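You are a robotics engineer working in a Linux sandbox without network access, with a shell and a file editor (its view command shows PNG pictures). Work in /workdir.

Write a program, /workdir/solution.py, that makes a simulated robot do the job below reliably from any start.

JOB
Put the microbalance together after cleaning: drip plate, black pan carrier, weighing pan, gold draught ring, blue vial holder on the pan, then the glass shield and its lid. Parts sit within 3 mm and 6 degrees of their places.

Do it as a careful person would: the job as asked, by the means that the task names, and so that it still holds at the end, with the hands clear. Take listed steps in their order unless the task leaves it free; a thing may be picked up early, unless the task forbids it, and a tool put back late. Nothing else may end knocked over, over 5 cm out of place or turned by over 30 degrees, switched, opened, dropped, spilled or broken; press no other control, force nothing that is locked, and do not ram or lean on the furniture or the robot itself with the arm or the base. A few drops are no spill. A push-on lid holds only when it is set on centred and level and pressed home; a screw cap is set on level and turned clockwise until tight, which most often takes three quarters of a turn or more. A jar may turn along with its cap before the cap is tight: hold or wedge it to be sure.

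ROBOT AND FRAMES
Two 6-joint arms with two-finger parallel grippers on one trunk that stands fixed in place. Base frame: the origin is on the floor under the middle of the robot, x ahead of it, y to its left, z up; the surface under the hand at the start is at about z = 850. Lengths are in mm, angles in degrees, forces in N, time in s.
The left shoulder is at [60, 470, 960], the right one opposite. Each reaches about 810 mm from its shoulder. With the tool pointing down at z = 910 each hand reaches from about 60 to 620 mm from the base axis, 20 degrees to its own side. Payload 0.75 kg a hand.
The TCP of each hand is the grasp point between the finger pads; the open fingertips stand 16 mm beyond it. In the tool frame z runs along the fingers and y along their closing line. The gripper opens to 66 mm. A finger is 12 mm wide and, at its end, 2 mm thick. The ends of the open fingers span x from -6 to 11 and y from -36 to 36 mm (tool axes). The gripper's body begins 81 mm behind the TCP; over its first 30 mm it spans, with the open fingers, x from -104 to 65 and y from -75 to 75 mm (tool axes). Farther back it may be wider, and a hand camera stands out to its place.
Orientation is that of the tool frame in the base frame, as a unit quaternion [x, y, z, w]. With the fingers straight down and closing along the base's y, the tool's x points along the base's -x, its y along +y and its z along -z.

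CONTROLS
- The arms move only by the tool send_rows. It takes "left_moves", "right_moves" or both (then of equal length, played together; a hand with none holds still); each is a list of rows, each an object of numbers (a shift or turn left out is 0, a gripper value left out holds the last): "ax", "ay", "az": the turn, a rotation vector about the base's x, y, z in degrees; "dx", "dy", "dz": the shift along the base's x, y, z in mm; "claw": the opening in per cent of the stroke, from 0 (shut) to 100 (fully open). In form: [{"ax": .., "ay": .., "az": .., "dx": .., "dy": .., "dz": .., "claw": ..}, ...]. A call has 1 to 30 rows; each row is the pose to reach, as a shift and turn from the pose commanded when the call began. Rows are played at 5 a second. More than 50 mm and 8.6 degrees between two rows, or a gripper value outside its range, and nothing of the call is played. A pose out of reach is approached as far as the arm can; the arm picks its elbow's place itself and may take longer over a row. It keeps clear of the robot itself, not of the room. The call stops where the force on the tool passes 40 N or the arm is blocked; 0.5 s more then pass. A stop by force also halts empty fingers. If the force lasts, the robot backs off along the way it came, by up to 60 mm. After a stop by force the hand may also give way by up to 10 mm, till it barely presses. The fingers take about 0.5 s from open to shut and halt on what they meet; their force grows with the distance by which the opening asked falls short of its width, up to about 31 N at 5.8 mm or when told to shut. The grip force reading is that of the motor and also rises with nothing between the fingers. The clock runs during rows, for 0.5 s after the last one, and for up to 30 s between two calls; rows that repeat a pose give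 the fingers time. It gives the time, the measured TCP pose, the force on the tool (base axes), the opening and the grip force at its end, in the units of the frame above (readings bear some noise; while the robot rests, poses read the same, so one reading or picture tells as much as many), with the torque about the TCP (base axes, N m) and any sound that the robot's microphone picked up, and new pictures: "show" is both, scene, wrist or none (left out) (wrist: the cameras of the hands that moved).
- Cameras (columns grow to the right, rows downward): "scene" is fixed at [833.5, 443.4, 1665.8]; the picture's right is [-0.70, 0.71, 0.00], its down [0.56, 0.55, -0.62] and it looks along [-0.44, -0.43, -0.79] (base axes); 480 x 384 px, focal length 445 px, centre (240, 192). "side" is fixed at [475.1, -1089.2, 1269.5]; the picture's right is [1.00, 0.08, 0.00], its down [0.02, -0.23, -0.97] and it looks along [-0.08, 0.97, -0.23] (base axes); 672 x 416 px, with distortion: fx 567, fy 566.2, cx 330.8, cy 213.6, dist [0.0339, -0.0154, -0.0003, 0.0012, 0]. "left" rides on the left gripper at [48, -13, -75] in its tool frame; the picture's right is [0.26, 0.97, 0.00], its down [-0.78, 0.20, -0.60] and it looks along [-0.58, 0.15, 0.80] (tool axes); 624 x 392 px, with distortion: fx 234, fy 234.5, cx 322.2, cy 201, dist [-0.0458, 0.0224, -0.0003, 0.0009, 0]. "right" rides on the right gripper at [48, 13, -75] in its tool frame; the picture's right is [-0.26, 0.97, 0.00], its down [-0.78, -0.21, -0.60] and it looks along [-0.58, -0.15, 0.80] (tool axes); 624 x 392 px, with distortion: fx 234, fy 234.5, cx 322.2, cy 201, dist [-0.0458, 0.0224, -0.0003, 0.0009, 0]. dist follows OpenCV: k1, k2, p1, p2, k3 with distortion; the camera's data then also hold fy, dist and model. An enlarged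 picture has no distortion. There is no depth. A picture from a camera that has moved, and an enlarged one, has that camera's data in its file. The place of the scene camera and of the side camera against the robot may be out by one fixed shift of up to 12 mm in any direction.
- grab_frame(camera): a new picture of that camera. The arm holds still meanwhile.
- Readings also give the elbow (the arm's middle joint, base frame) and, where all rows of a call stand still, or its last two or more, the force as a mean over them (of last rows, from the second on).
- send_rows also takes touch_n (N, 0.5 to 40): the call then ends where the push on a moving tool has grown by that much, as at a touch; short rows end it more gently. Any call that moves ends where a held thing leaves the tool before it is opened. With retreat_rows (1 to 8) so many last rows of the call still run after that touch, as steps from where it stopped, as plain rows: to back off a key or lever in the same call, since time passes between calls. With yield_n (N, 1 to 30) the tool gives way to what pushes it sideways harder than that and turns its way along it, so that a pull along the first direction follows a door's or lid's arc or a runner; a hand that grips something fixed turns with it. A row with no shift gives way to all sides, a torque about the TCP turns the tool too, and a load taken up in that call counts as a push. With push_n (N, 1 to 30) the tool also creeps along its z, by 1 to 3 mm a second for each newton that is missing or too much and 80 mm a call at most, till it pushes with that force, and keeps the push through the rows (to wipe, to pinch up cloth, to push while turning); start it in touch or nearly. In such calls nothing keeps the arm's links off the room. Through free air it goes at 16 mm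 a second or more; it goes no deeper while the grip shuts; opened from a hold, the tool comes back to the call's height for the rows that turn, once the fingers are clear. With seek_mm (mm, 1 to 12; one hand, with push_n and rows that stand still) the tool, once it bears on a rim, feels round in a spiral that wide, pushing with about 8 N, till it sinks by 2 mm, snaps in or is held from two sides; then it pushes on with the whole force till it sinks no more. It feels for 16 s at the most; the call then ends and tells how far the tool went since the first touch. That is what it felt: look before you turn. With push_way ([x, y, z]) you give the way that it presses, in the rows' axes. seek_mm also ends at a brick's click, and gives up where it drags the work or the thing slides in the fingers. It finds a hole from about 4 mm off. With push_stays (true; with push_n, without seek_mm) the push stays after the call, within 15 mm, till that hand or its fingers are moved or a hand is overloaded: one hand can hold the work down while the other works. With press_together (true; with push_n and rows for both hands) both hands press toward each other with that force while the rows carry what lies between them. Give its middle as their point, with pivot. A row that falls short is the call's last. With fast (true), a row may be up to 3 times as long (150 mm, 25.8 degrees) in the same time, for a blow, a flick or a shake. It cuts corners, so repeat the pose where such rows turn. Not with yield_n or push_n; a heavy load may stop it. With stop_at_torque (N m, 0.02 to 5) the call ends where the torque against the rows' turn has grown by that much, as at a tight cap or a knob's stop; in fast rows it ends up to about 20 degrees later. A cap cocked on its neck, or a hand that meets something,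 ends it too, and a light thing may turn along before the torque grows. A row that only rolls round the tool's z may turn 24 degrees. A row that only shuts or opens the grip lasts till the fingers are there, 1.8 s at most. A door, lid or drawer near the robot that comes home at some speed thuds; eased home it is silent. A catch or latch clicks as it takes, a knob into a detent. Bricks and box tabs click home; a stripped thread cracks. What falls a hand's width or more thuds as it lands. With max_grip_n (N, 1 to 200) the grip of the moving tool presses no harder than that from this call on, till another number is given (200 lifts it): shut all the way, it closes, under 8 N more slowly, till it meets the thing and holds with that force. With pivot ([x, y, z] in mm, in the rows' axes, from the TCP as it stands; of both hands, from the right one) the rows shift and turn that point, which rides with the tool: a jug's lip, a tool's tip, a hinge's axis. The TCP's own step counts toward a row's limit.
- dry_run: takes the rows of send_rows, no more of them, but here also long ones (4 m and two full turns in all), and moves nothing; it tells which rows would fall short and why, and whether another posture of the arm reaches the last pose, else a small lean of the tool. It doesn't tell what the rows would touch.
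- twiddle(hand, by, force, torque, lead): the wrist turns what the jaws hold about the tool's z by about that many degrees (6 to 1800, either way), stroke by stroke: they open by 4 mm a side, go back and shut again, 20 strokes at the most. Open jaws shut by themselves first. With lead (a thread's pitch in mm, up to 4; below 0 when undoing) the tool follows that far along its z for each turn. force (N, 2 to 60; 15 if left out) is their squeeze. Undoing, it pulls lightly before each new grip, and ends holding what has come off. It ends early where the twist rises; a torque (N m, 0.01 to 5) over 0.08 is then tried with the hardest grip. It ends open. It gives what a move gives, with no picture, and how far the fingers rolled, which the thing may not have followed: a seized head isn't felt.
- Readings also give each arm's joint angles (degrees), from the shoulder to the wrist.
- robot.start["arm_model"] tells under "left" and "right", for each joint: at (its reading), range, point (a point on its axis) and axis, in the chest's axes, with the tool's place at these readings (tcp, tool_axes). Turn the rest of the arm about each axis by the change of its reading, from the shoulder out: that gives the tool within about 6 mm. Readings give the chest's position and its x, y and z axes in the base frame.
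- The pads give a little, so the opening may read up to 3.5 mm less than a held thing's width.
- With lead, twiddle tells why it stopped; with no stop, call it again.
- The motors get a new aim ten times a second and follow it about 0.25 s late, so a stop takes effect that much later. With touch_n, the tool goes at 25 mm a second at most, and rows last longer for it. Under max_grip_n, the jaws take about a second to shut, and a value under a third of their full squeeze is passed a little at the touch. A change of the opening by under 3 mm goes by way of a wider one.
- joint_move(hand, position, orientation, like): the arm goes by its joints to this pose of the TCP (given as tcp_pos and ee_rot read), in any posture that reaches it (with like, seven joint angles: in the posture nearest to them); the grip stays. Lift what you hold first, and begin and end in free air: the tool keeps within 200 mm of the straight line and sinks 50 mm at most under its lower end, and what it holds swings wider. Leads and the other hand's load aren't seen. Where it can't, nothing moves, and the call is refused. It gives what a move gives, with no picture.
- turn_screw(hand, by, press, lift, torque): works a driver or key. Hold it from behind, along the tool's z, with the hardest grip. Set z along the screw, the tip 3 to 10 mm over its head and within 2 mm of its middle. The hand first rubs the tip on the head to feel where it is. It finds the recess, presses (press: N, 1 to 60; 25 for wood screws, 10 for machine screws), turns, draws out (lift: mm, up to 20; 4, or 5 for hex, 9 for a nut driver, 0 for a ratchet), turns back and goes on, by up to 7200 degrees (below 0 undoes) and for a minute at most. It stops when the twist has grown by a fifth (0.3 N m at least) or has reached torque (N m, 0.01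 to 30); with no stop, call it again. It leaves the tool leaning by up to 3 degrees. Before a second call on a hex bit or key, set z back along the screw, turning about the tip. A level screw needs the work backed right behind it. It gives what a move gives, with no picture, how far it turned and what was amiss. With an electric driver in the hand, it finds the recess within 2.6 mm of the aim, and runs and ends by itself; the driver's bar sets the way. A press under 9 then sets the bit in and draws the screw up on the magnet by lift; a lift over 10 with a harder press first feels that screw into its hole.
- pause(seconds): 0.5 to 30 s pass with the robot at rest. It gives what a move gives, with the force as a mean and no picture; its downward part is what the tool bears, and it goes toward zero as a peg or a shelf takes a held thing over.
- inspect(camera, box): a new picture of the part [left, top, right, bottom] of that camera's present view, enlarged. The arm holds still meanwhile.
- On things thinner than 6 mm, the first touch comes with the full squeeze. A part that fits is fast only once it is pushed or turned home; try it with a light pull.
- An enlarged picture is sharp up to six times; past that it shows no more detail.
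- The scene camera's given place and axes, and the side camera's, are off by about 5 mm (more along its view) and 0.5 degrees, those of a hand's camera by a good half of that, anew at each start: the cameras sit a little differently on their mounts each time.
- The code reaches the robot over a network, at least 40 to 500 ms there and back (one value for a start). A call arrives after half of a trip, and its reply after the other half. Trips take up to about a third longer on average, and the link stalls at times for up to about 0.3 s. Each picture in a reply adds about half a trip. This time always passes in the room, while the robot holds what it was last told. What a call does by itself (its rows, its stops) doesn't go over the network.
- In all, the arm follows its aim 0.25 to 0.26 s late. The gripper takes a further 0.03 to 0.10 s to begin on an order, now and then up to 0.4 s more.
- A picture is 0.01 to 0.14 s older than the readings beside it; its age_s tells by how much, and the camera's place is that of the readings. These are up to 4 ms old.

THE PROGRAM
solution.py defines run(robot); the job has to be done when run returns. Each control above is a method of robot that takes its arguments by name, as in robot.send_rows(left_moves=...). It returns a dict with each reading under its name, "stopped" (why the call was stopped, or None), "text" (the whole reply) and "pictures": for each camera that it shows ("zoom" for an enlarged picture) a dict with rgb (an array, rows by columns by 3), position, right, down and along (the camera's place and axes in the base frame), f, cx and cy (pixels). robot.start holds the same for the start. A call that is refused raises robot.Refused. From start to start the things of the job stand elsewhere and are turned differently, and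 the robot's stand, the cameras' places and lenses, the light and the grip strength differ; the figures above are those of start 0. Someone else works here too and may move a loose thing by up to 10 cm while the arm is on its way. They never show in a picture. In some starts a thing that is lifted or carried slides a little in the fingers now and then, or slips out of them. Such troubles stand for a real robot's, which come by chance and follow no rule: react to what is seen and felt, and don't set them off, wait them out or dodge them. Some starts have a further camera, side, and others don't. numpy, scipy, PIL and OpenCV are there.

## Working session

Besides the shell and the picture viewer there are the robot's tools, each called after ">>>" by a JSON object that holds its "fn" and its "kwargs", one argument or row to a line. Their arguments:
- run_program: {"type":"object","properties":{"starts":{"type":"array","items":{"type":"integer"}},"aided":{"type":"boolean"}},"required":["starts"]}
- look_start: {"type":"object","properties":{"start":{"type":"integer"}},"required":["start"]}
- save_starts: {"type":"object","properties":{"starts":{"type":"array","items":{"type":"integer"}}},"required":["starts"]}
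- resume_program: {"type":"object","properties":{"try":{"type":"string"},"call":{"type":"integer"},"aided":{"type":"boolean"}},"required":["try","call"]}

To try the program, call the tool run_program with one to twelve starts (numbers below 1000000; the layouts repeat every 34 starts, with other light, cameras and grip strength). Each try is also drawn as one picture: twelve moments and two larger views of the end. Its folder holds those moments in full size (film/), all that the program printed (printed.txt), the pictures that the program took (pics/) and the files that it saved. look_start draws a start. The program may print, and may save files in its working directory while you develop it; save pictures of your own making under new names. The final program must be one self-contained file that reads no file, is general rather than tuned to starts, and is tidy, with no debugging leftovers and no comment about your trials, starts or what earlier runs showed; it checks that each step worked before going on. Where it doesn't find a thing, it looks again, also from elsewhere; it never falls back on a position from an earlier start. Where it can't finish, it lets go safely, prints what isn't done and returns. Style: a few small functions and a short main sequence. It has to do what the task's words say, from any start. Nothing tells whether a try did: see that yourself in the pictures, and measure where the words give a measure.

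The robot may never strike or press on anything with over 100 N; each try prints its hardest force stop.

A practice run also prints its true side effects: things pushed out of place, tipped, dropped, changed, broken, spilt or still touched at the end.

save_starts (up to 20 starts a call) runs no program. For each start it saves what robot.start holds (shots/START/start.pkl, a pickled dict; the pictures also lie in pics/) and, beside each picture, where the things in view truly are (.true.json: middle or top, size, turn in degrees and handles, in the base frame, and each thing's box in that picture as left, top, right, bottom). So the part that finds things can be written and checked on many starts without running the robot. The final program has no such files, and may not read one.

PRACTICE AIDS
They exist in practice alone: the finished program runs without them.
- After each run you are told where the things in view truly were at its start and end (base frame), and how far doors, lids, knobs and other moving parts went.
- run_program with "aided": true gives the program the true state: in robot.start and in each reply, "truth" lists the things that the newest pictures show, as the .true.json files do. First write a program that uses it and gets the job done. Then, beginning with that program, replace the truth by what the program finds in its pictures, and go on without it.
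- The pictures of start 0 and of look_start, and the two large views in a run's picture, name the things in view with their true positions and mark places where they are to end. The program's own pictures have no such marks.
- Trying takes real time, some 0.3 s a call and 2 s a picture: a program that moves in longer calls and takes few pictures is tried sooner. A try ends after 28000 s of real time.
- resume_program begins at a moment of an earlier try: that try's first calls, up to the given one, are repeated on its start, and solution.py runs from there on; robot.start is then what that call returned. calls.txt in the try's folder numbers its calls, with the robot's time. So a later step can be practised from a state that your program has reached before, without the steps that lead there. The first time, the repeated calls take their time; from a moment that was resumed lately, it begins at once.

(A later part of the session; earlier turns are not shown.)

View /workdir/view/a.png

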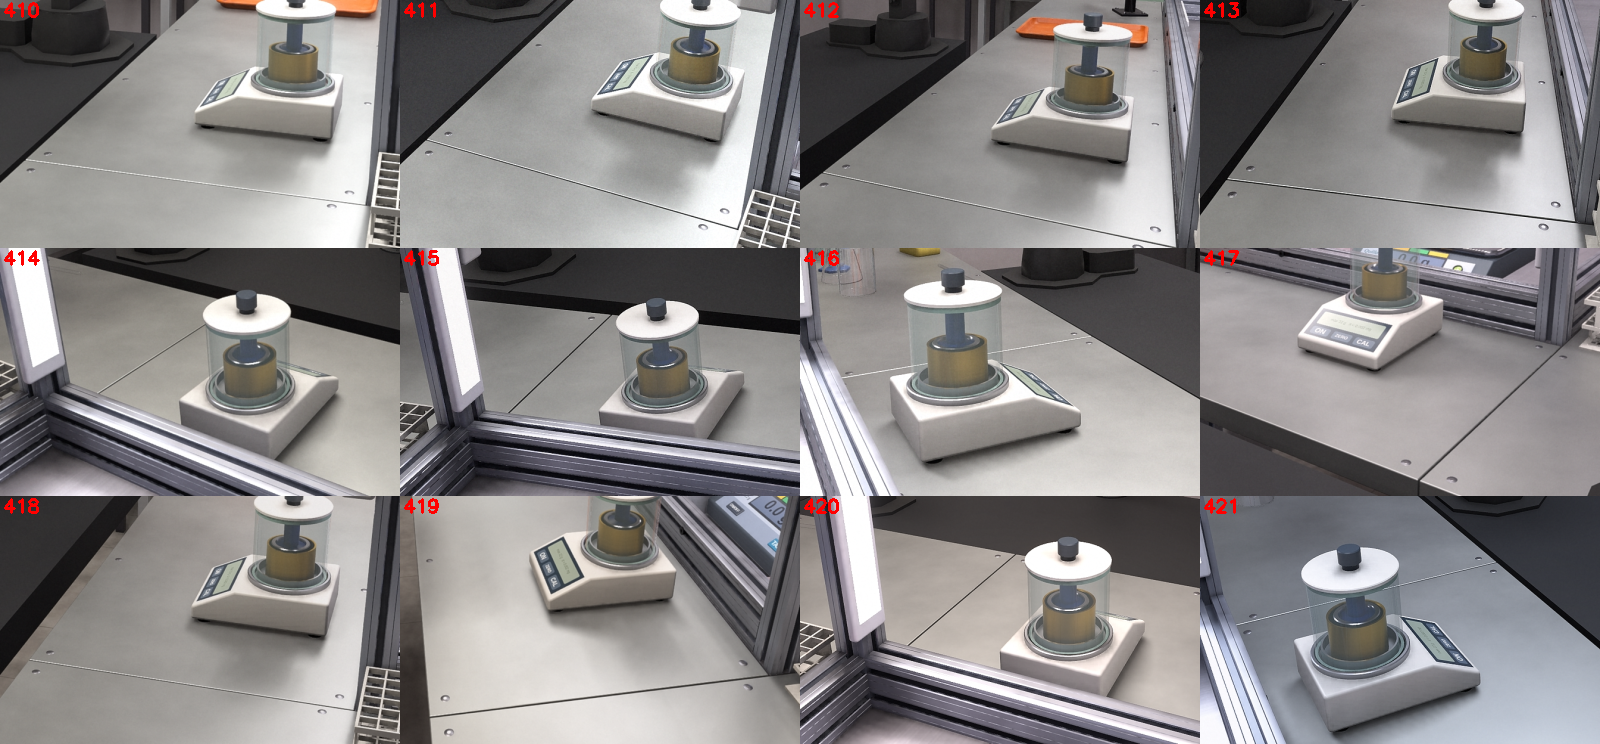

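View /workdir/view/b.png

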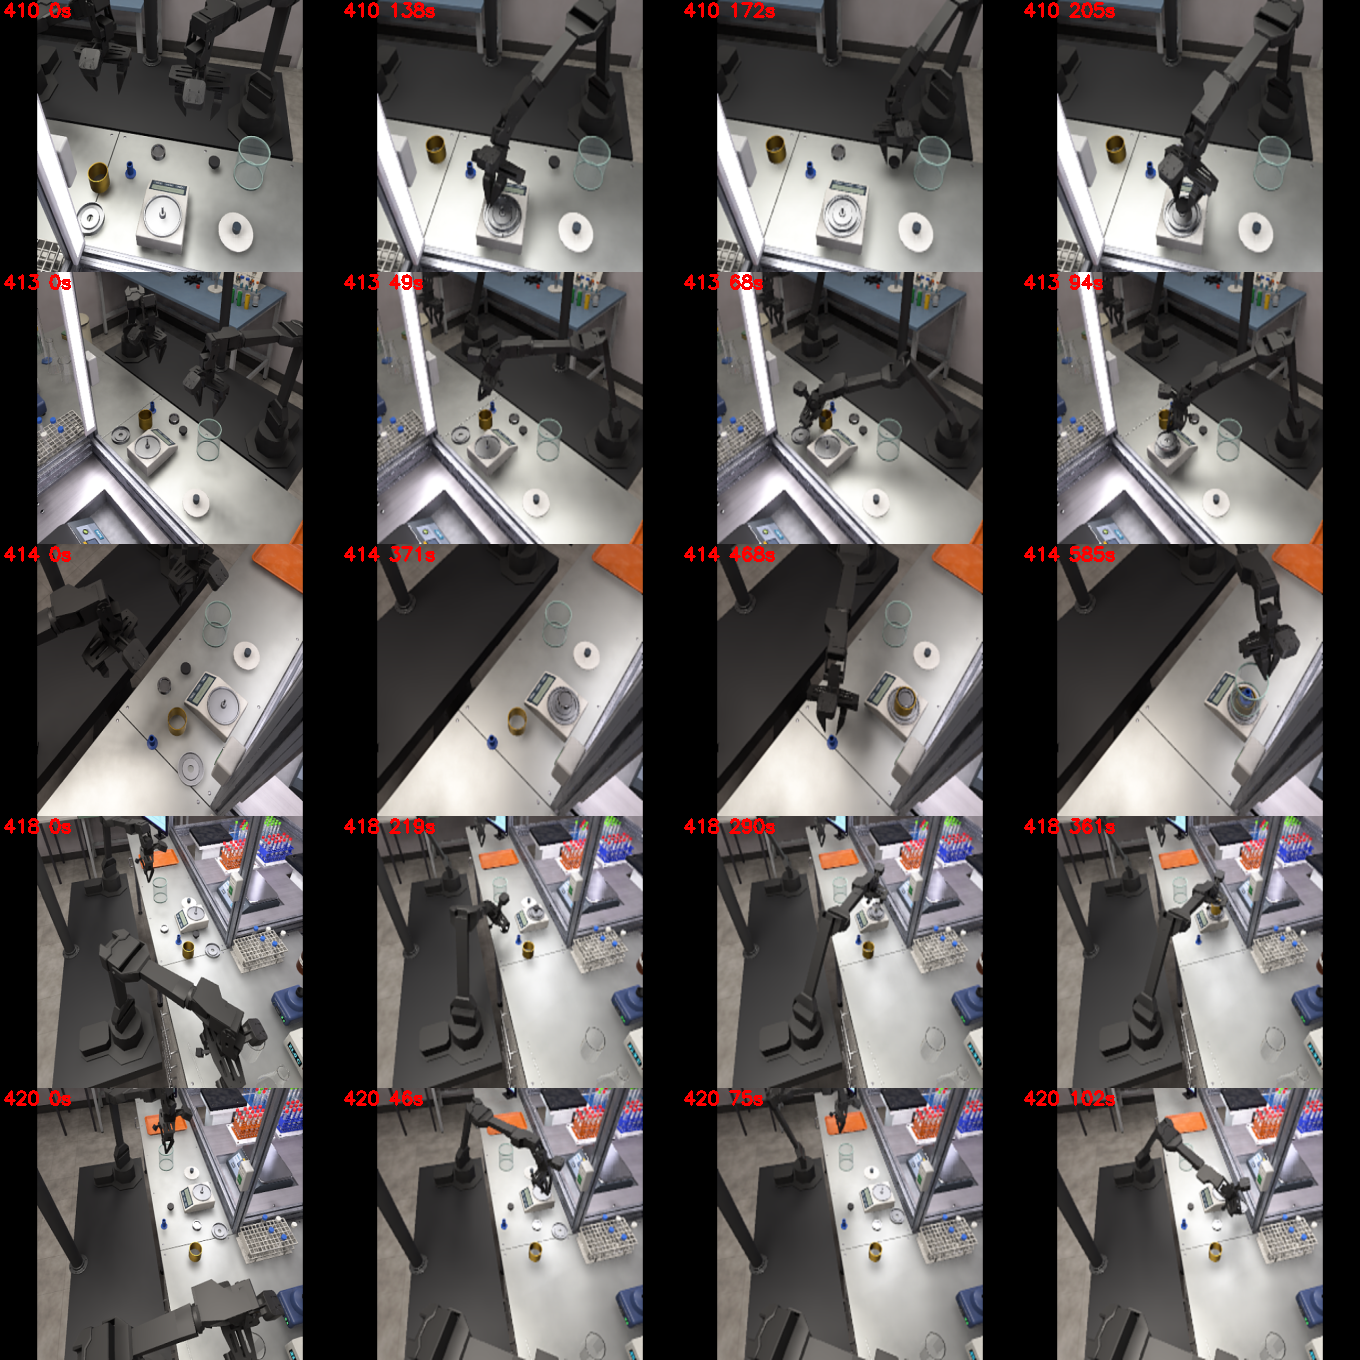

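>>> {"fn": "run_program", "kwargs": {
  "starts": [306,830,831,832,833,834,835,836,837,838,839,840]
}}

```text
start 306: the program ran to its end; ended at 565 s after 372 calls; force stops 0; side effects: none; picture: runs/027_start306/film.png
truly, at the start (base frame, mm): drip plate middle [595.0, -114.0, 857.0], turned -144.0 degrees; pan carrier middle [322.0, 300.0, 862.0], turned 116.0 degrees; weighing pan middle [360.0, -23.0, 857.0], turned 88.0 degrees; draught ring middle [404.0, -178.0, 873.0], turned 69.0 degrees; vial holder middle [356.0, 50.0, 870.0], turned 85.0 degrees; glass shield middle [431.0, 239.0, 900.0], turned 111.0 degrees; shield lid middle [583.0, 318.0, 866.0], turned -129.0 degrees; microbalance middle [555.0, 90.0, 893.0], turned -90.0 degrees; cell light button middle [658.0, -110.0, 1140.0], slid to -0.0 (shut 0.0, open 2.0)
truly, at the end (base frame, mm): drip plate middle [584.0, 90.0, 909.0], turned -121.0 degrees; pan carrier middle [583.0, 90.0, 930.0], turned 95.0 degrees; weighing pan middle [583.0, 90.0, 944.0], turned 134.0 degrees; draught ring middle [584.0, 91.0, 928.0], turned 66.0 degrees; vial holder middle [584.0, 90.0, 965.0], turned 83.0 degrees; glass shield middle [583.0, 90.0, 952.0], turned 67.0 degrees; shield lid middle [583.0, 90.0, 1011.0], turned -113.0 degrees; top drawer middle [519.0, -375.0, 736.0], slid to 0.0 (shut 0.0, open 475.0)
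truly, parts that move: cell light button slides from 0 (shut) to 2 (open) mm: -0 at the start, -0 to -0 on the way, -0 at the end; top drawer slides from 0 (shut) to 475 (open) mm: 0 at the start, 0 to 0 on the way, 0 at the end; second drawer slides from 0 (shut) to 475 (open) mm: 0 at the start, 0 to 0 on the way, 0 at the end; tare key slides from 0 (shut) to 2 (open) mm: -0 at the start, -0 to -0 on the way, -0 at the end; scale power key slides from 0 (shut) to 2 (open) mm: -0 at the start, -0 to -0 on the way, -0 at the end
The balance is put together.

start 830: the program ran to its end; ended at 629 s after 391 calls; force stops 0; side effects: none; picture: runs/027_start830/film.png
truly, at the start (base frame, mm): drip plate middle [523.0, -87.0, 857.0], turned -103.0 degrees; pan carrier middle [221.0, 199.0, 862.0], turned 49.0 degrees; weighing pan middle [304.0, 112.0, 857.0], turned -100.0 degrees; draught ring middle [444.0, 28.0, 873.0], turned -90.0 degrees; vial holder middle [281.0, -11.0, 870.0], turned -78.0 degrees; glass shield middle [313.0, 390.0, 900.0], turned 169.0 degrees; shield lid middle [488.0, 351.0, 866.0], turned -154.0 degrees; cell light button middle [558.0, -10.0, 1140.0], slid to -0.0 (shut 0.0, open 2.0); microbalance middle [455.0, 190.0, 893.0], turned -90.0 degrees; top drawer middle [419.0, -275.0, 736.0], slid to 0.0 (shut 0.0, open 475.0)
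truly, at the end (base frame, mm): drip plate middle [483.0, 190.0, 909.0], turned -78.0 degrees; pan carrier middle [483.0, 190.0, 930.0], turned 96.0 degrees; weighing pan middle [483.0, 189.0, 944.0], turned -69.0 degrees; draught ring middle [482.0, 190.0, 928.0], turned -75.0 degrees; vial holder middle [483.0, 190.0, 965.0], turned -49.0 degrees; glass shield middle [483.0, 190.0, 952.0], turned 139.0 degrees; shield lid middle [482.0, 190.0, 1011.0], turned -167.0 degrees; microbalance middle [455.0, 190.0, 893.0], turned -90.0 degrees
truly, parts that move: cell light button slides from 0 (shut) to 2 (open) mm: -0 at the start, -0 to -0 on the way, -0 at the end; top drawer slides from 0 (shut) to 475 (open) mm: 0 at the start, 0 to 0 on the way, 0 at the end; second drawer slides from 0 (shut) to 475 (open) mm: 0 at the start, 0 to 0 on the way, 0 at the end; tare key slides from 0 (shut) to 2 (open) mm: -0 at the start, -0 to -0 on the way, -0 at the end; scale power key slides from 0 (shut) to 2 (open) mm: -0 at the start, -0 to -0 on the way, -0 at the end
The balance is put together.

start 831: the program ran to its end; ended at 599 s after 350 calls; force stops 0; side effects: none; picture: runs/027_start831/film.png
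truly, at the start (base frame, mm): drip plate middle [489.0, -163.0, 857.0], turned -104.0 degrees; pan carrier middle [356.0, 235.0, 862.0], turned 138.0 degrees; weighing pan middle [386.0, -142.0, 857.0], turned -166.0 degrees; draught ring middle [366.0, 65.0, 873.0], turned 162.0 degrees; vial holder middle [394.0, -65.0, 870.0], turned 179.0 degrees; glass shield middle [467.0, 174.0, 900.0], turned 84.0 degrees; shield lid middle [612.0, 177.0, 866.0], turned -18.0 degrees; cell light button middle [658.0, -210.0, 1140.0], slid to -0.0 (shut 0.0, open 2.0); microbalance middle [555.0, -10.0, 893.0], turned -90.0 degrees
truly, at the end (base frame, mm): drip plate middle [583.0, -10.0, 909.0], turned -119.0 degrees; pan carrier middle [583.0, -10.0, 930.0], turned 169.0 degrees; weighing pan middle [583.0, -9.0, 944.0], turned 163.0 degrees; draught ring middle [583.0, -9.0, 928.0], turned 174.0 degrees; vial holder middle [583.0, -10.0, 965.0], turned -159.0 degrees; glass shield middle [583.0, -10.0, 952.0], turned 123.0 degrees; shield lid middle [583.0, -11.0, 1011.0], turned -62.0 degrees; top drawer middle [519.0, -475.0, 736.0], slid to 0.0 (shut 0.0, open 475.0)
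truly, parts that move: cell light button slides from 0 (shut) to 2 (open) mm: -0 at the start, -0 to -0 on the way, -0 at the end; top drawer slides from 0 (shut) to 475 (open) mm: 0 at the start, 0 to 0 on the way, 0 at the end; second drawer slides from 0 (shut) to 475 (open) mm: 0 at the start, 0 to 0 on the way, 0 at the end; scale power key slides from 0 (shut) to 2 (open) mm: -0 at the start, -0 to -0 on the way, -0 at the end; tare key slides from 0 (shut) to 2 (open) mm: -0 at the start, -0 to -0 on the way, -0 at the end
The balance is put together.

start 832: the program ran to its end; ended at 630 s after 382 calls; force stops 0; side effects: none; picture: runs/027_start832/film.png
truly, at the start (base frame, mm): drip plate middle [560.0, -28.0, 857.0], turned 48.0 degrees; pan carrier middle [418.0, 236.0, 862.0], turned -100.0 degrees; weighing pan middle [398.0, 112.0, 857.0], turned -3.0 degrees; draught ring middle [444.0, -19.0, 873.0], turned -173.0 degrees; vial holder middle [316.0, -62.0, 870.0], turned 28.0 degrees; glass shield middle [394.0, 368.0, 900.0], turned 97.0 degrees; shield lid middle [538.0, 313.0, 866.0], turned 36.0 degrees; microbalance middle [555.0, 140.0, 893.0], turned -90.0 degrees; cell light button middle [658.0, -60.0, 1140.0], slid to -0.0 (shut 0.0, open 2.0)
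truly, at the end (base frame, mm): drip plate middle [583.0, 139.0, 909.0], turned 36.0 degrees; pan carrier middle [583.0, 140.0, 930.0], turned -131.0 degrees; weighing pan middle [583.0, 139.0, 944.0], turned 44.0 degrees; draught ring middle [583.0, 140.0, 928.0], turned -158.0 degrees; vial holder middle [583.0, 139.0, 965.0], turned 58.0 degrees; glass shield middle [583.0, 139.0, 952.0], turned 86.0 degrees; shield lid middle [583.0, 140.0, 1011.0], turned 8.0 degrees
truly, parts that move: cell light button slides from 0 (shut) to 2 (open) mm: -0 at the start, -0 to -0 on the way, -0 at the end; top drawer slides from 0 (shut) to 475 (open) mm: 0 at the start, 0 to 0 on the way, 0 at the end; tare key slides from 0 (shut) to 2 (open) mm: -0 at the start, -0 to -0 on the way, -0 at the end; scale power key slides from 0 (shut) to 2 (open) mm: -0 at the start, -0 to -0 on the way, -0 at the end; second drawer slides from 0 (shut) to 475 (open) mm: 0 at the start, 0 to 0 on the way, 0 at the end
The balance is put together.

start 833: the program ran to its end; ended at 684 s after 436 calls; force stops 0; side effects: none; picture: runs/027_start833/film.png
truly, at the start (base frame, mm): drip plate middle [556.0, -103.0, 857.0], turned -6.0 degrees; pan carrier middle [353.0, -102.0, 862.0], turned -78.0 degrees; weighing pan middle [445.0, -128.0, 857.0], turned 109.0 degrees; draught ring middle [431.0, -36.0, 873.0], turned 14.0 degrees; vial holder middle [345.0, 62.0, 870.0], turned -37.0 degrees; glass shield middle [403.0, 306.0, 900.0], turned 169.0 degrees; shield lid middle [531.0, 282.0, 866.0], turned -97.0 degrees; microbalance middle [555.0, 90.0, 893.0], turned -90.0 degrees; cell light button middle [658.0, -110.0, 1140.0], slid to -0.0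 (shut 0.0, open 2.0)
truly, at the end (base frame, mm): drip plate middle [583.0, 90.0, 909.0], turned -33.0 degrees; pan carrier middle [583.0, 90.0, 930.0], turned -48.0 degrees; weighing pan middle [583.0, 90.0, 944.0], turned 154.0 degrees; draught ring middle [583.0, 90.0, 928.0], turned 44.0 degrees; vial holder middle [583.0, 90.0, 965.0], turned 23.0 degrees; glass shield middle [584.0, 89.0, 952.0], turned 176.0 degrees; shield lid middle [583.0, 89.0, 1011.0], turned -85.0 degrees; top drawer middle [519.0, -375.0, 736.0], slid to 0.0 (shut 0.0, open 475.0)
truly, parts that move: cell light button slides from 0 (shut) to 2 (open) mm: -0 at the start, -0 to -0 on the way, -0 at the end; top drawer slides from 0 (shut) to 475 (open) mm: 0 at the start, 0 to 0 on the way, 0 at the end; second drawer slides from 0 (shut) to 475 (open) mm: 0 at the start, 0 to 0 on the way, 0 at the end; tare key slides from 0 (shut) to 2 (open) mm: -0 at the start, -0 to -0 on the way, -0 at the end; scale power key slides from 0 (shut) to 2 (open) mm: -0 at the start, -0 to -0 on the way, -0 at the end
the shield lid is not where it was
The balance is put together.

start 834: the program ran to its end; ended at 654 s after 342 calls; force stops 0; side effects: none; picture: runs/027_start834/film.png
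truly, at the start (base frame, mm): drip plate middle [524.0, -171.0, 857.0], turned -145.0 degrees; pan carrier middle [262.0, -13.0, 862.0], turned 140.0 degrees; weighing pan middle [290.0, 74.0, 857.0], turned -14.0 degrees; draught ring middle [371.0, -174.0, 873.0], turned -126.0 degrees; vial holder middle [284.0, -144.0, 870.0], turned -99.0 degrees; glass shield middle [384.0, 271.0, 900.0], turned 31.0 degrees; shield lid middle [518.0, 198.0, 866.0], turned 87.0 degrees; microbalance middle [455.0, 40.0, 893.0], turned -90.0 degrees; cell light button middle [558.0, -160.0, 1140.0], slid to -0.0 (shut 0.0, open 2.0)
truly, at the end (base frame, mm): drip plate middle [483.0, 40.0, 909.0], turned -150.0 degrees; pan carrier middle [483.0, 40.0, 930.0], turned 149.0 degrees; weighing pan middle [483.0, 40.0, 944.0], turned 3.0 degrees; draught ring middle [482.0, 40.0, 928.0], turned -158.0 degrees; vial holder middle [484.0, 39.0, 965.0], turned -69.0 degrees; glass shield middle [482.0, 40.0, 952.0], turned 16.0 degrees; shield lid middle [482.0, 40.0, 1011.0], turned 88.0 degrees; vortex mixer key middle [659.0, -535.0, 876.0], slid to -0.0 (shut 0.0, open 2.0); cell light button middle [558.0, -160.0, 1140.0], slid to -0.0 (shut 0.0, open 2.0)
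truly, parts that move: cell light button slides from 0 (shut) to 2 (open) mm: -0 at the start, -0 to -0 on the way, -0 at the end; top drawer slides from 0 (shut) to 475 (open) mm: 0 at the start, 0 to 0 on the way, 0 at the end; tare key slides from 0 (shut) to 2 (open) mm: -0 at the start, -0 to -0 on the way, -0 at the end; scale power key slides from 0 (shut) to 2 (open) mm: -0 at the start, -0 to -0 on the way, -0 at the end; vortex mixer key slides from 0 (shut) to 2 (open) mm: -0 at the start, -0 to -0 on the way, -0 at the end; vortex cup slides from 0 (shut) to 3 (open) mm: -0 at the start, -0 to -0 on the way, -0 at the end; second drawer slides from 0 (shut) to 475 (open) mm: 0 at the start, 0 to 0 on the way, 0 at the end
The balance is put together.

start 835: the program ran to its end; ended at 592 s after 329 calls; force stops 0; side effects: none; picture: runs/027_start835/film.png
truly, at the start (base frame, mm): drip plate middle [542.0, -30.0, 857.0], turned 97.0 degrees; pan carrier middle [487.0, 314.0, 862.0], turned -65.0 degrees; weighing pan middle [287.0, 214.0, 857.0], turned -145.0 degrees; draught ring middle [331.0, 33.0, 873.0], turned -62.0 degrees; vial holder middle [369.0, 158.0, 870.0], turned 43.0 degrees; glass shield middle [360.0, 356.0, 900.0], turned -123.0 degrees; shield lid middle [514.0, 446.0, 866.0], turned 124.0 degrees; microbalance middle [505.0, 190.0, 893.0], turned -90.0 degrees
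truly, at the end (base frame, mm): drip plate middle [533.0, 190.0, 909.0], turned 142.0 degrees; pan carrier middle [533.0, 190.0, 930.0], turned -43.0 degrees; weighing pan middle [533.0, 190.0, 944.0], turned -100.0 degrees; draught ring middle [533.0, 190.0, 928.0], turned -31.0 degrees; vial holder middle [532.0, 190.0, 965.0], turned 49.0 degrees; glass shield middle [533.0, 190.0, 952.0], turned -124.0 degrees; shield lid middle [533.0, 189.0, 1011.0], turned 94.0 degrees; microbalance middle [505.0, 190.0, 893.0], turned -90.0 degrees; top drawer middle [469.0, -275.0, 736.0], slid to 0.0 (shut 0.0, open 475.0)
truly, parts that move: top drawer slides from 0 (shut) to 475 (open) mm: 0 at the start, 0 to 0 on the way, 0 at the end; cell light button slides from 0 (shut) to 2 (open) mm: -0 at the start, -0 to -0 on the way, -0 at the end; tare key slides from 0 (shut) to 2 (open) mm: -0 at the start, -0 to -0 on the way, -0 at the end; scale power key slides from 0 (shut) to 2 (open) mm: -0 at the start, -0 to -0 on the way, -0 at the end; second drawer slides from 0 (shut) to 475 (open) mm: 0 at the start, 0 to 0 on the way, 0 at the end
The balance is put together.

start 836: the program ran to its end; ended at 626 s after 369 calls; force stops 0; side effects: none; picture: runs/027_start836/film.png
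truly, at the start (base frame, mm): drip plate middle [551.0, -28.0, 857.0], turned -77.0 degrees; pan carrier middle [307.0, 39.0, 862.0], turned 121.0 degrees; weighing pan middle [416.0, -3.0, 857.0], turned -161.0 degrees; draught ring middle [358.0, 134.0, 873.0], turned 98.0 degrees; vial holder middle [359.0, -85.0, 870.0], turned -89.0 degrees; glass shield middle [418.0, 287.0, 900.0], turned 172.0 degrees; shield lid middle [559.0, 329.0, 866.0], turned -116.0 degrees; microbalance middle [505.0, 140.0, 893.0], turned -90.0 degrees; cell light button middle [608.0, -60.0, 1140.0], slid to -0.0 (shut 0.0, open 2.0)
truly, at the end (base frame, mm): drip plate middle [534.0, 140.0, 909.0], turned -43.0 degrees; pan carrier middle [533.0, 140.0, 930.0], turned 150.0 degrees; weighing pan middle [533.0, 140.0, 944.0], turned -147.0 degrees; draught ring middle [533.0, 140.0, 928.0], turned 64.0 degrees; vial holder middle [533.0, 140.0, 965.0], turned -55.0 degrees; glass shield middle [533.0, 140.0, 952.0], turned 156.0 degrees; shield lid middle [534.0, 140.0, 1011.0], turned -133.0 degrees; top drawer middle [469.0, -325.0, 736.0], slid to 0.0 (shut 0.0, open 475.0); microbalance middle [505.0, 140.0, 893.0], turned -90.0 degrees
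truly, parts that move: cell light button slides from 0 (shut) to 2 (open) mm: -0 at the start, -0 to -0 on the way, -0 at the end; top drawer slides from 0 (shut) to 475 (open) mm: 0 at the start, 0 to 0 on the way, 0 at the end; tare key slides from 0 (shut) to 2 (open) mm: -0 at the start, -0 to -0 on the way, -0 at the end; scale power key slides from 0 (shut) to 2 (open) mm: -0 at the start, -0 to -0 on the way, -0 at the end; second drawer slides from 0 (shut) to 475 (open) mm: 0 at the start, 0 to 0 on the way, 0 at the end
stopped in row 8 (left hand): the held thing left the tool; the commanded pose is now the measured one
the draught ring is not where it was
The balance is put together.

start 837: the program ran to its end; ended at 794 s after 454 calls; force stops 0; side effects: none; picture: runs/027_start837/film.png
truly, at the start (base frame, mm): drip plate middle [475.0, -163.0, 857.0], turned 14.0 degrees; pan carrier middle [380.0, -37.0, 862.0], turned 11.0 degrees; weighing pan middle [495.0, 224.0, 857.0], turned 167.0 degrees; draught ring middle [592.0, -51.0, 873.0], turned -1.0 degrees; vial holder middle [407.0, 154.0, 870.0], turned 172.0 degrees; glass shield middle [379.0, 262.0, 900.0], turned 108.0 degrees; shield lid middle [609.0, 334.0, 866.0], turned -154.0 degrees; microbalance middle [555.0, 90.0, 893.0], turned -90.0 degrees; cell light button middle [658.0, -110.0, 1140.0], slid to -0.0 (shut 0.0, open 2.0)
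truly, at the end (base frame, mm): drip plate middle [583.0, 89.0, 909.0], turned 34.0 degrees; pan carrier middle [583.0, 90.0, 930.0], turned 39.0 degrees; weighing pan middle [583.0, 90.0, 944.0], turned -119.0 degrees; draught ring middle [583.0, 90.0, 928.0], turned 51.0 degrees; vial holder middle [583.0, 90.0, 965.0], turned 129.0 degrees; glass shield middle [584.0, 89.0, 952.0], turned 128.0 degrees; shield lid middle [583.0, 89.0, 1011.0], turned 163.0 degrees; top drawer middle [519.0, -375.0, 736.0], slid to 0.0 (shut 0.0, open 475.0)
truly, parts that move: cell light button slides from 0 (shut) to 2 (open) mm: -0 at the start, -0 to -0 on the way, -0 at the end; top drawer slides from 0 (shut) to 475 (open) mm: 0 at the start, 0 to 0 on the way, 0 at the end; second drawer slides from 0 (shut) to 475 (open) mm: 0 at the start, 0 to 0 on the way, 0 at the end; tare key slides from 0 (shut) to 2 (open) mm: -0 at the start, -0 to -0 on the way, -0 at the end; scale power key slides from 0 (shut) to 2 (open) mm: -0 at the start, -0 to -0 on the way, -0 at the end
stopped in row 10 (left hand): the held thing left the tool; the commanded pose is now the measured one
The balance is put together.

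start 838: the program ran to its end; ended at 763 s after 401 calls; force stops 0; side effects: none; picture: runs/027_start838/film.png
truly, at the start (base frame, mm): drip plate middle [561.0, -159.0, 857.0], turned -16.0 degrees; pan carrier middle [303.0, -58.0, 862.0], turned 10.0 degrees; weighing pan middle [345.0, 136.0, 857.0], turned 146.0 degrees; draught ring middle [277.0, -200.0, 873.0], turned 138.0 degrees; vial holder middle [370.0, -139.0, 870.0], turned 73.0 degrees; glass shield middle [405.0, 258.0, 900.0], turned 29.0 degrees; shield lid middle [552.0, 149.0, 866.0], turned -93.0 degrees; microbalance middle [505.0, -10.0, 893.0], turned -90.0 degrees
truly, at the end (base frame, mm): drip plate middle [533.0, -10.0, 909.0], turned 12.0 degrees; pan carrier middle [533.0, -10.0, 930.0], turned 25.0 degrees; weighing pan middle [533.0, -10.0, 944.0], turned 131.0 degrees; draught ring middle [534.0, -9.0, 928.0], turned 147.0 degrees; vial holder middle [534.0, -10.0, 965.0], turned 103.0 degrees; glass shield middle [533.0, -11.0, 952.0], turned 39.0 degrees; shield lid middle [534.0, -10.0, 1011.0], turned -142.0 degrees; top drawer middle [469.0, -475.0, 736.0], slid to 0.0 (shut 0.0, open 475.0)
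truly, parts that move: top drawer slides from 0 (shut) to 475 (open) mm: 0 at the start, 0 to 0 on the way, 0 at the end; cell light button slides from 0 (shut) to 2 (open) mm: -0 at the start, -0 to -0 on the way, -0 at the end; tare key slides from 0 (shut) to 2 (open) mm: -0 at the start, -0 to -0 on the way, -0 at the end; scale power key slides from 0 (shut) to 2 (open) mm: -0 at the start, -0 to -0 on the way, -0 at the end; second drawer slides from 0 (shut) to 475 (open) mm: 0 at the start, 0 to 0 on the way, 0 at the end
stopped in row 11 (right hand): the held thing left the tool; the commanded pose is now the measured one
stopped in row 14 (left hand): the held thing left the tool; the commanded pose is now the measured one
The balance is put together.

start 839: the program ran to its end; ended at 617 s after 414 calls; force stops 0; side effects: none; picture: runs/027_start839/film.png
truly, at the start (base frame, mm): drip plate middle [605.0, 5.0, 857.0], turned -101.0 degrees; pan carrier middle [348.0, 345.0, 862.0], turned -151.0 degrees; weighing pan middle [336.0, 156.0, 857.0], turned 72.0 degrees; draught ring middle [525.0, -148.0, 873.0], turned -81.0 degrees; vial holder middle [415.0, 153.0, 870.0], turned -107.0 degrees; glass shield middle [462.0, 303.0, 900.0], turned 80.0 degrees; shield lid middle [601.0, 353.0, 866.0], turned 61.0 degrees; microbalance middle [555.0, 140.0, 893.0], turned -90.0 degrees
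truly, at the end (base frame, mm): drip plate middle [583.0, 140.0, 909.0], turned -102.0 degrees; pan carrier middle [583.0, 140.0, 930.0], turned -119.0 degrees; weighing pan middle [584.0, 140.0, 944.0], turned 58.0 degrees; draught ring middle [583.0, 139.0, 928.0], turned -21.0 degrees; vial holder middle [583.0, 139.0, 965.0], turned -121.0 degrees; glass shield middle [583.0, 140.0, 952.0], turned 71.0 degrees; shield lid middle [584.0, 140.0, 1011.0], turned 47.0 degrees; top drawer middle [519.0, -325.0, 736.0], slid to 0.0 (shut 0.0, open 475.0)
truly, parts that move: top drawer slides from 0 (shut) to 475 (open) mm: 0 at the start, 0 to 0 on the way, 0 at the end; cell light button slides from 0 (shut) to 2 (open) mm: -0 at the start, -0 to -0 on the way, -0 at the end; tare key slides from 0 (shut) to 2 (open) mm: -0 at the start, -0 to -0 on the way, -0 at the end; scale power key slides from 0 (shut) to 2 (open) mm: -0 at the start, -0 to -0 on the way, -0 at the end; second drawer slides from 0 (shut) to 475 (open) mm: 0 at the start, 0 to 0 on the way, 0 at the end
The balance is put together.

start 840: the program ran to its end; ended at 477 s after 326 calls; force stops 0; side effects: none; picture: runs/027_start840/film.png
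truly, at the start (base frame, mm): drip plate middle [524.0, -27.0, 857.0], turned 146.0 degrees; pan carrier middle [262.0, 61.0, 862.0], turned -74.0 degrees; weighing pan middle [378.0, 282.0, 857.0], turned -168.0 degrees; draught ring middle [339.0, -86.0, 873.0], turned -39.0 degrees; vial holder middle [324.0, 110.0, 870.0], turned -74.0 degrees; glass shield middle [255.0, 337.0, 900.0], turned -145.0 degrees; shield lid middle [501.0, 369.0, 866.0], turned 62.0 degrees; microbalance middle [455.0, 140.0, 893.0], turned -90.0 degrees
truly, at the end (base frame, mm): drip plate middle [483.0, 140.0, 909.0], turned 163.0 degrees; pan carrier middle [483.0, 140.0, 930.0], turned -59.0 degrees; weighing pan middle [484.0, 139.0, 944.0], turned -124.0 degrees; draught ring middle [483.0, 140.0, 928.0], turned -24.0 degrees; vial holder middle [484.0, 140.0, 965.0], turned -65.0 degrees; glass shield middle [484.0, 139.0, 952.0], turned -147.0 degrees; shield lid middle [484.0, 140.0, 1011.0], turned 31.0 degrees; microbalance middle [455.0, 140.0, 893.0], turned -90.0 degrees; vortex mixer key middle [659.0, -435.0, 876.0], slid to -0.0 (shut 0.0, open 2.0)
truly, parts that move: top drawer slides from 0 (shut) to 475 (open) mm: 0 at the start, 0 to 0 on the way, 0 at the end; cell light button slides from 0 (shut) to 2 (open) mm: -0 at the start, -0 to -0 on the way, -0 at the end; tare key slides from 0 (shut) to 2 (open) mm: -0 at the start, -0 to -0 on the way, -0 at the end; vortex mixer key slides from 0 (shut) to 2 (open) mm: -0 at the start, -0 to -0 on the way, -0 at the end; scale power key slides from 0 (shut) to 2 (open) mm: -0 at the start, -0 to -0 on the way, -0 at the end; second drawer slides from 0 (shut) to 475 (open) mm: 0 at the start, 0 to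 0 on the way, 0 at the end
The balance is put together.
```

```bash
cd /workdir && cmp solution.py final_v10.py && cmp solution.py runs/027_start840/solution.py && echo same && python - <<'E'
import cv2,numpy as np,glob
ims=[]
for s in [306]+list(range(830,841)):
    fs=sorted(glob.glob(f'runs/027_start{s}/pics/*_zoom.png'))
    a=cv2.imread(fs[-3]); a=cv2.resize(a,(400,248),interpolation=cv2.INTER_AREA); cv2.putText(a,str(s),(3,16),0,.6,(0,0,255),2); ims.append(a)
cv2.imwrite('view/a.png',np.vstack([np.hstack(ims[i:i+4]) for i in (0,4,8)]))
E
```

```text
same
```

View /workdir/view/a.png

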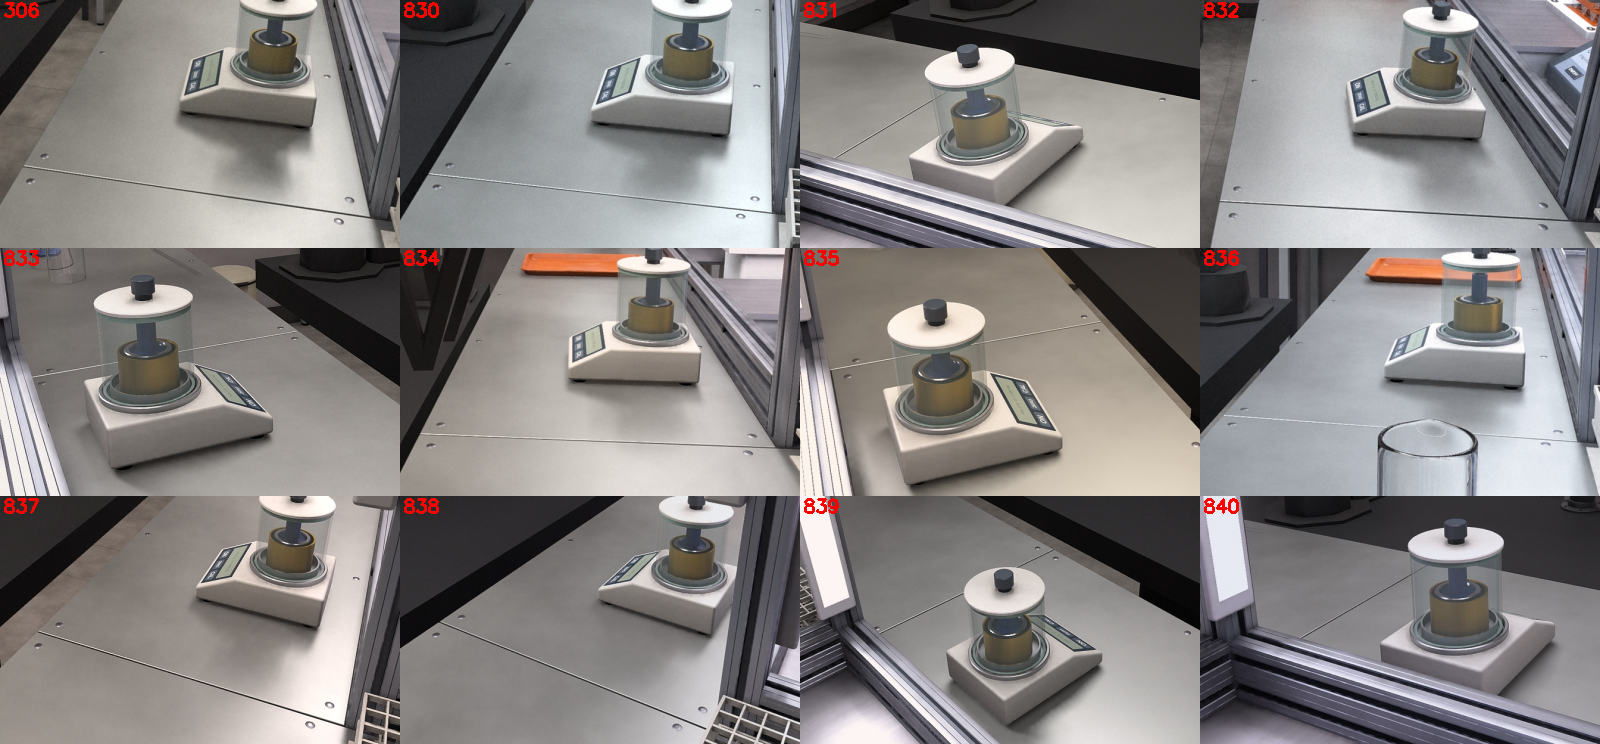

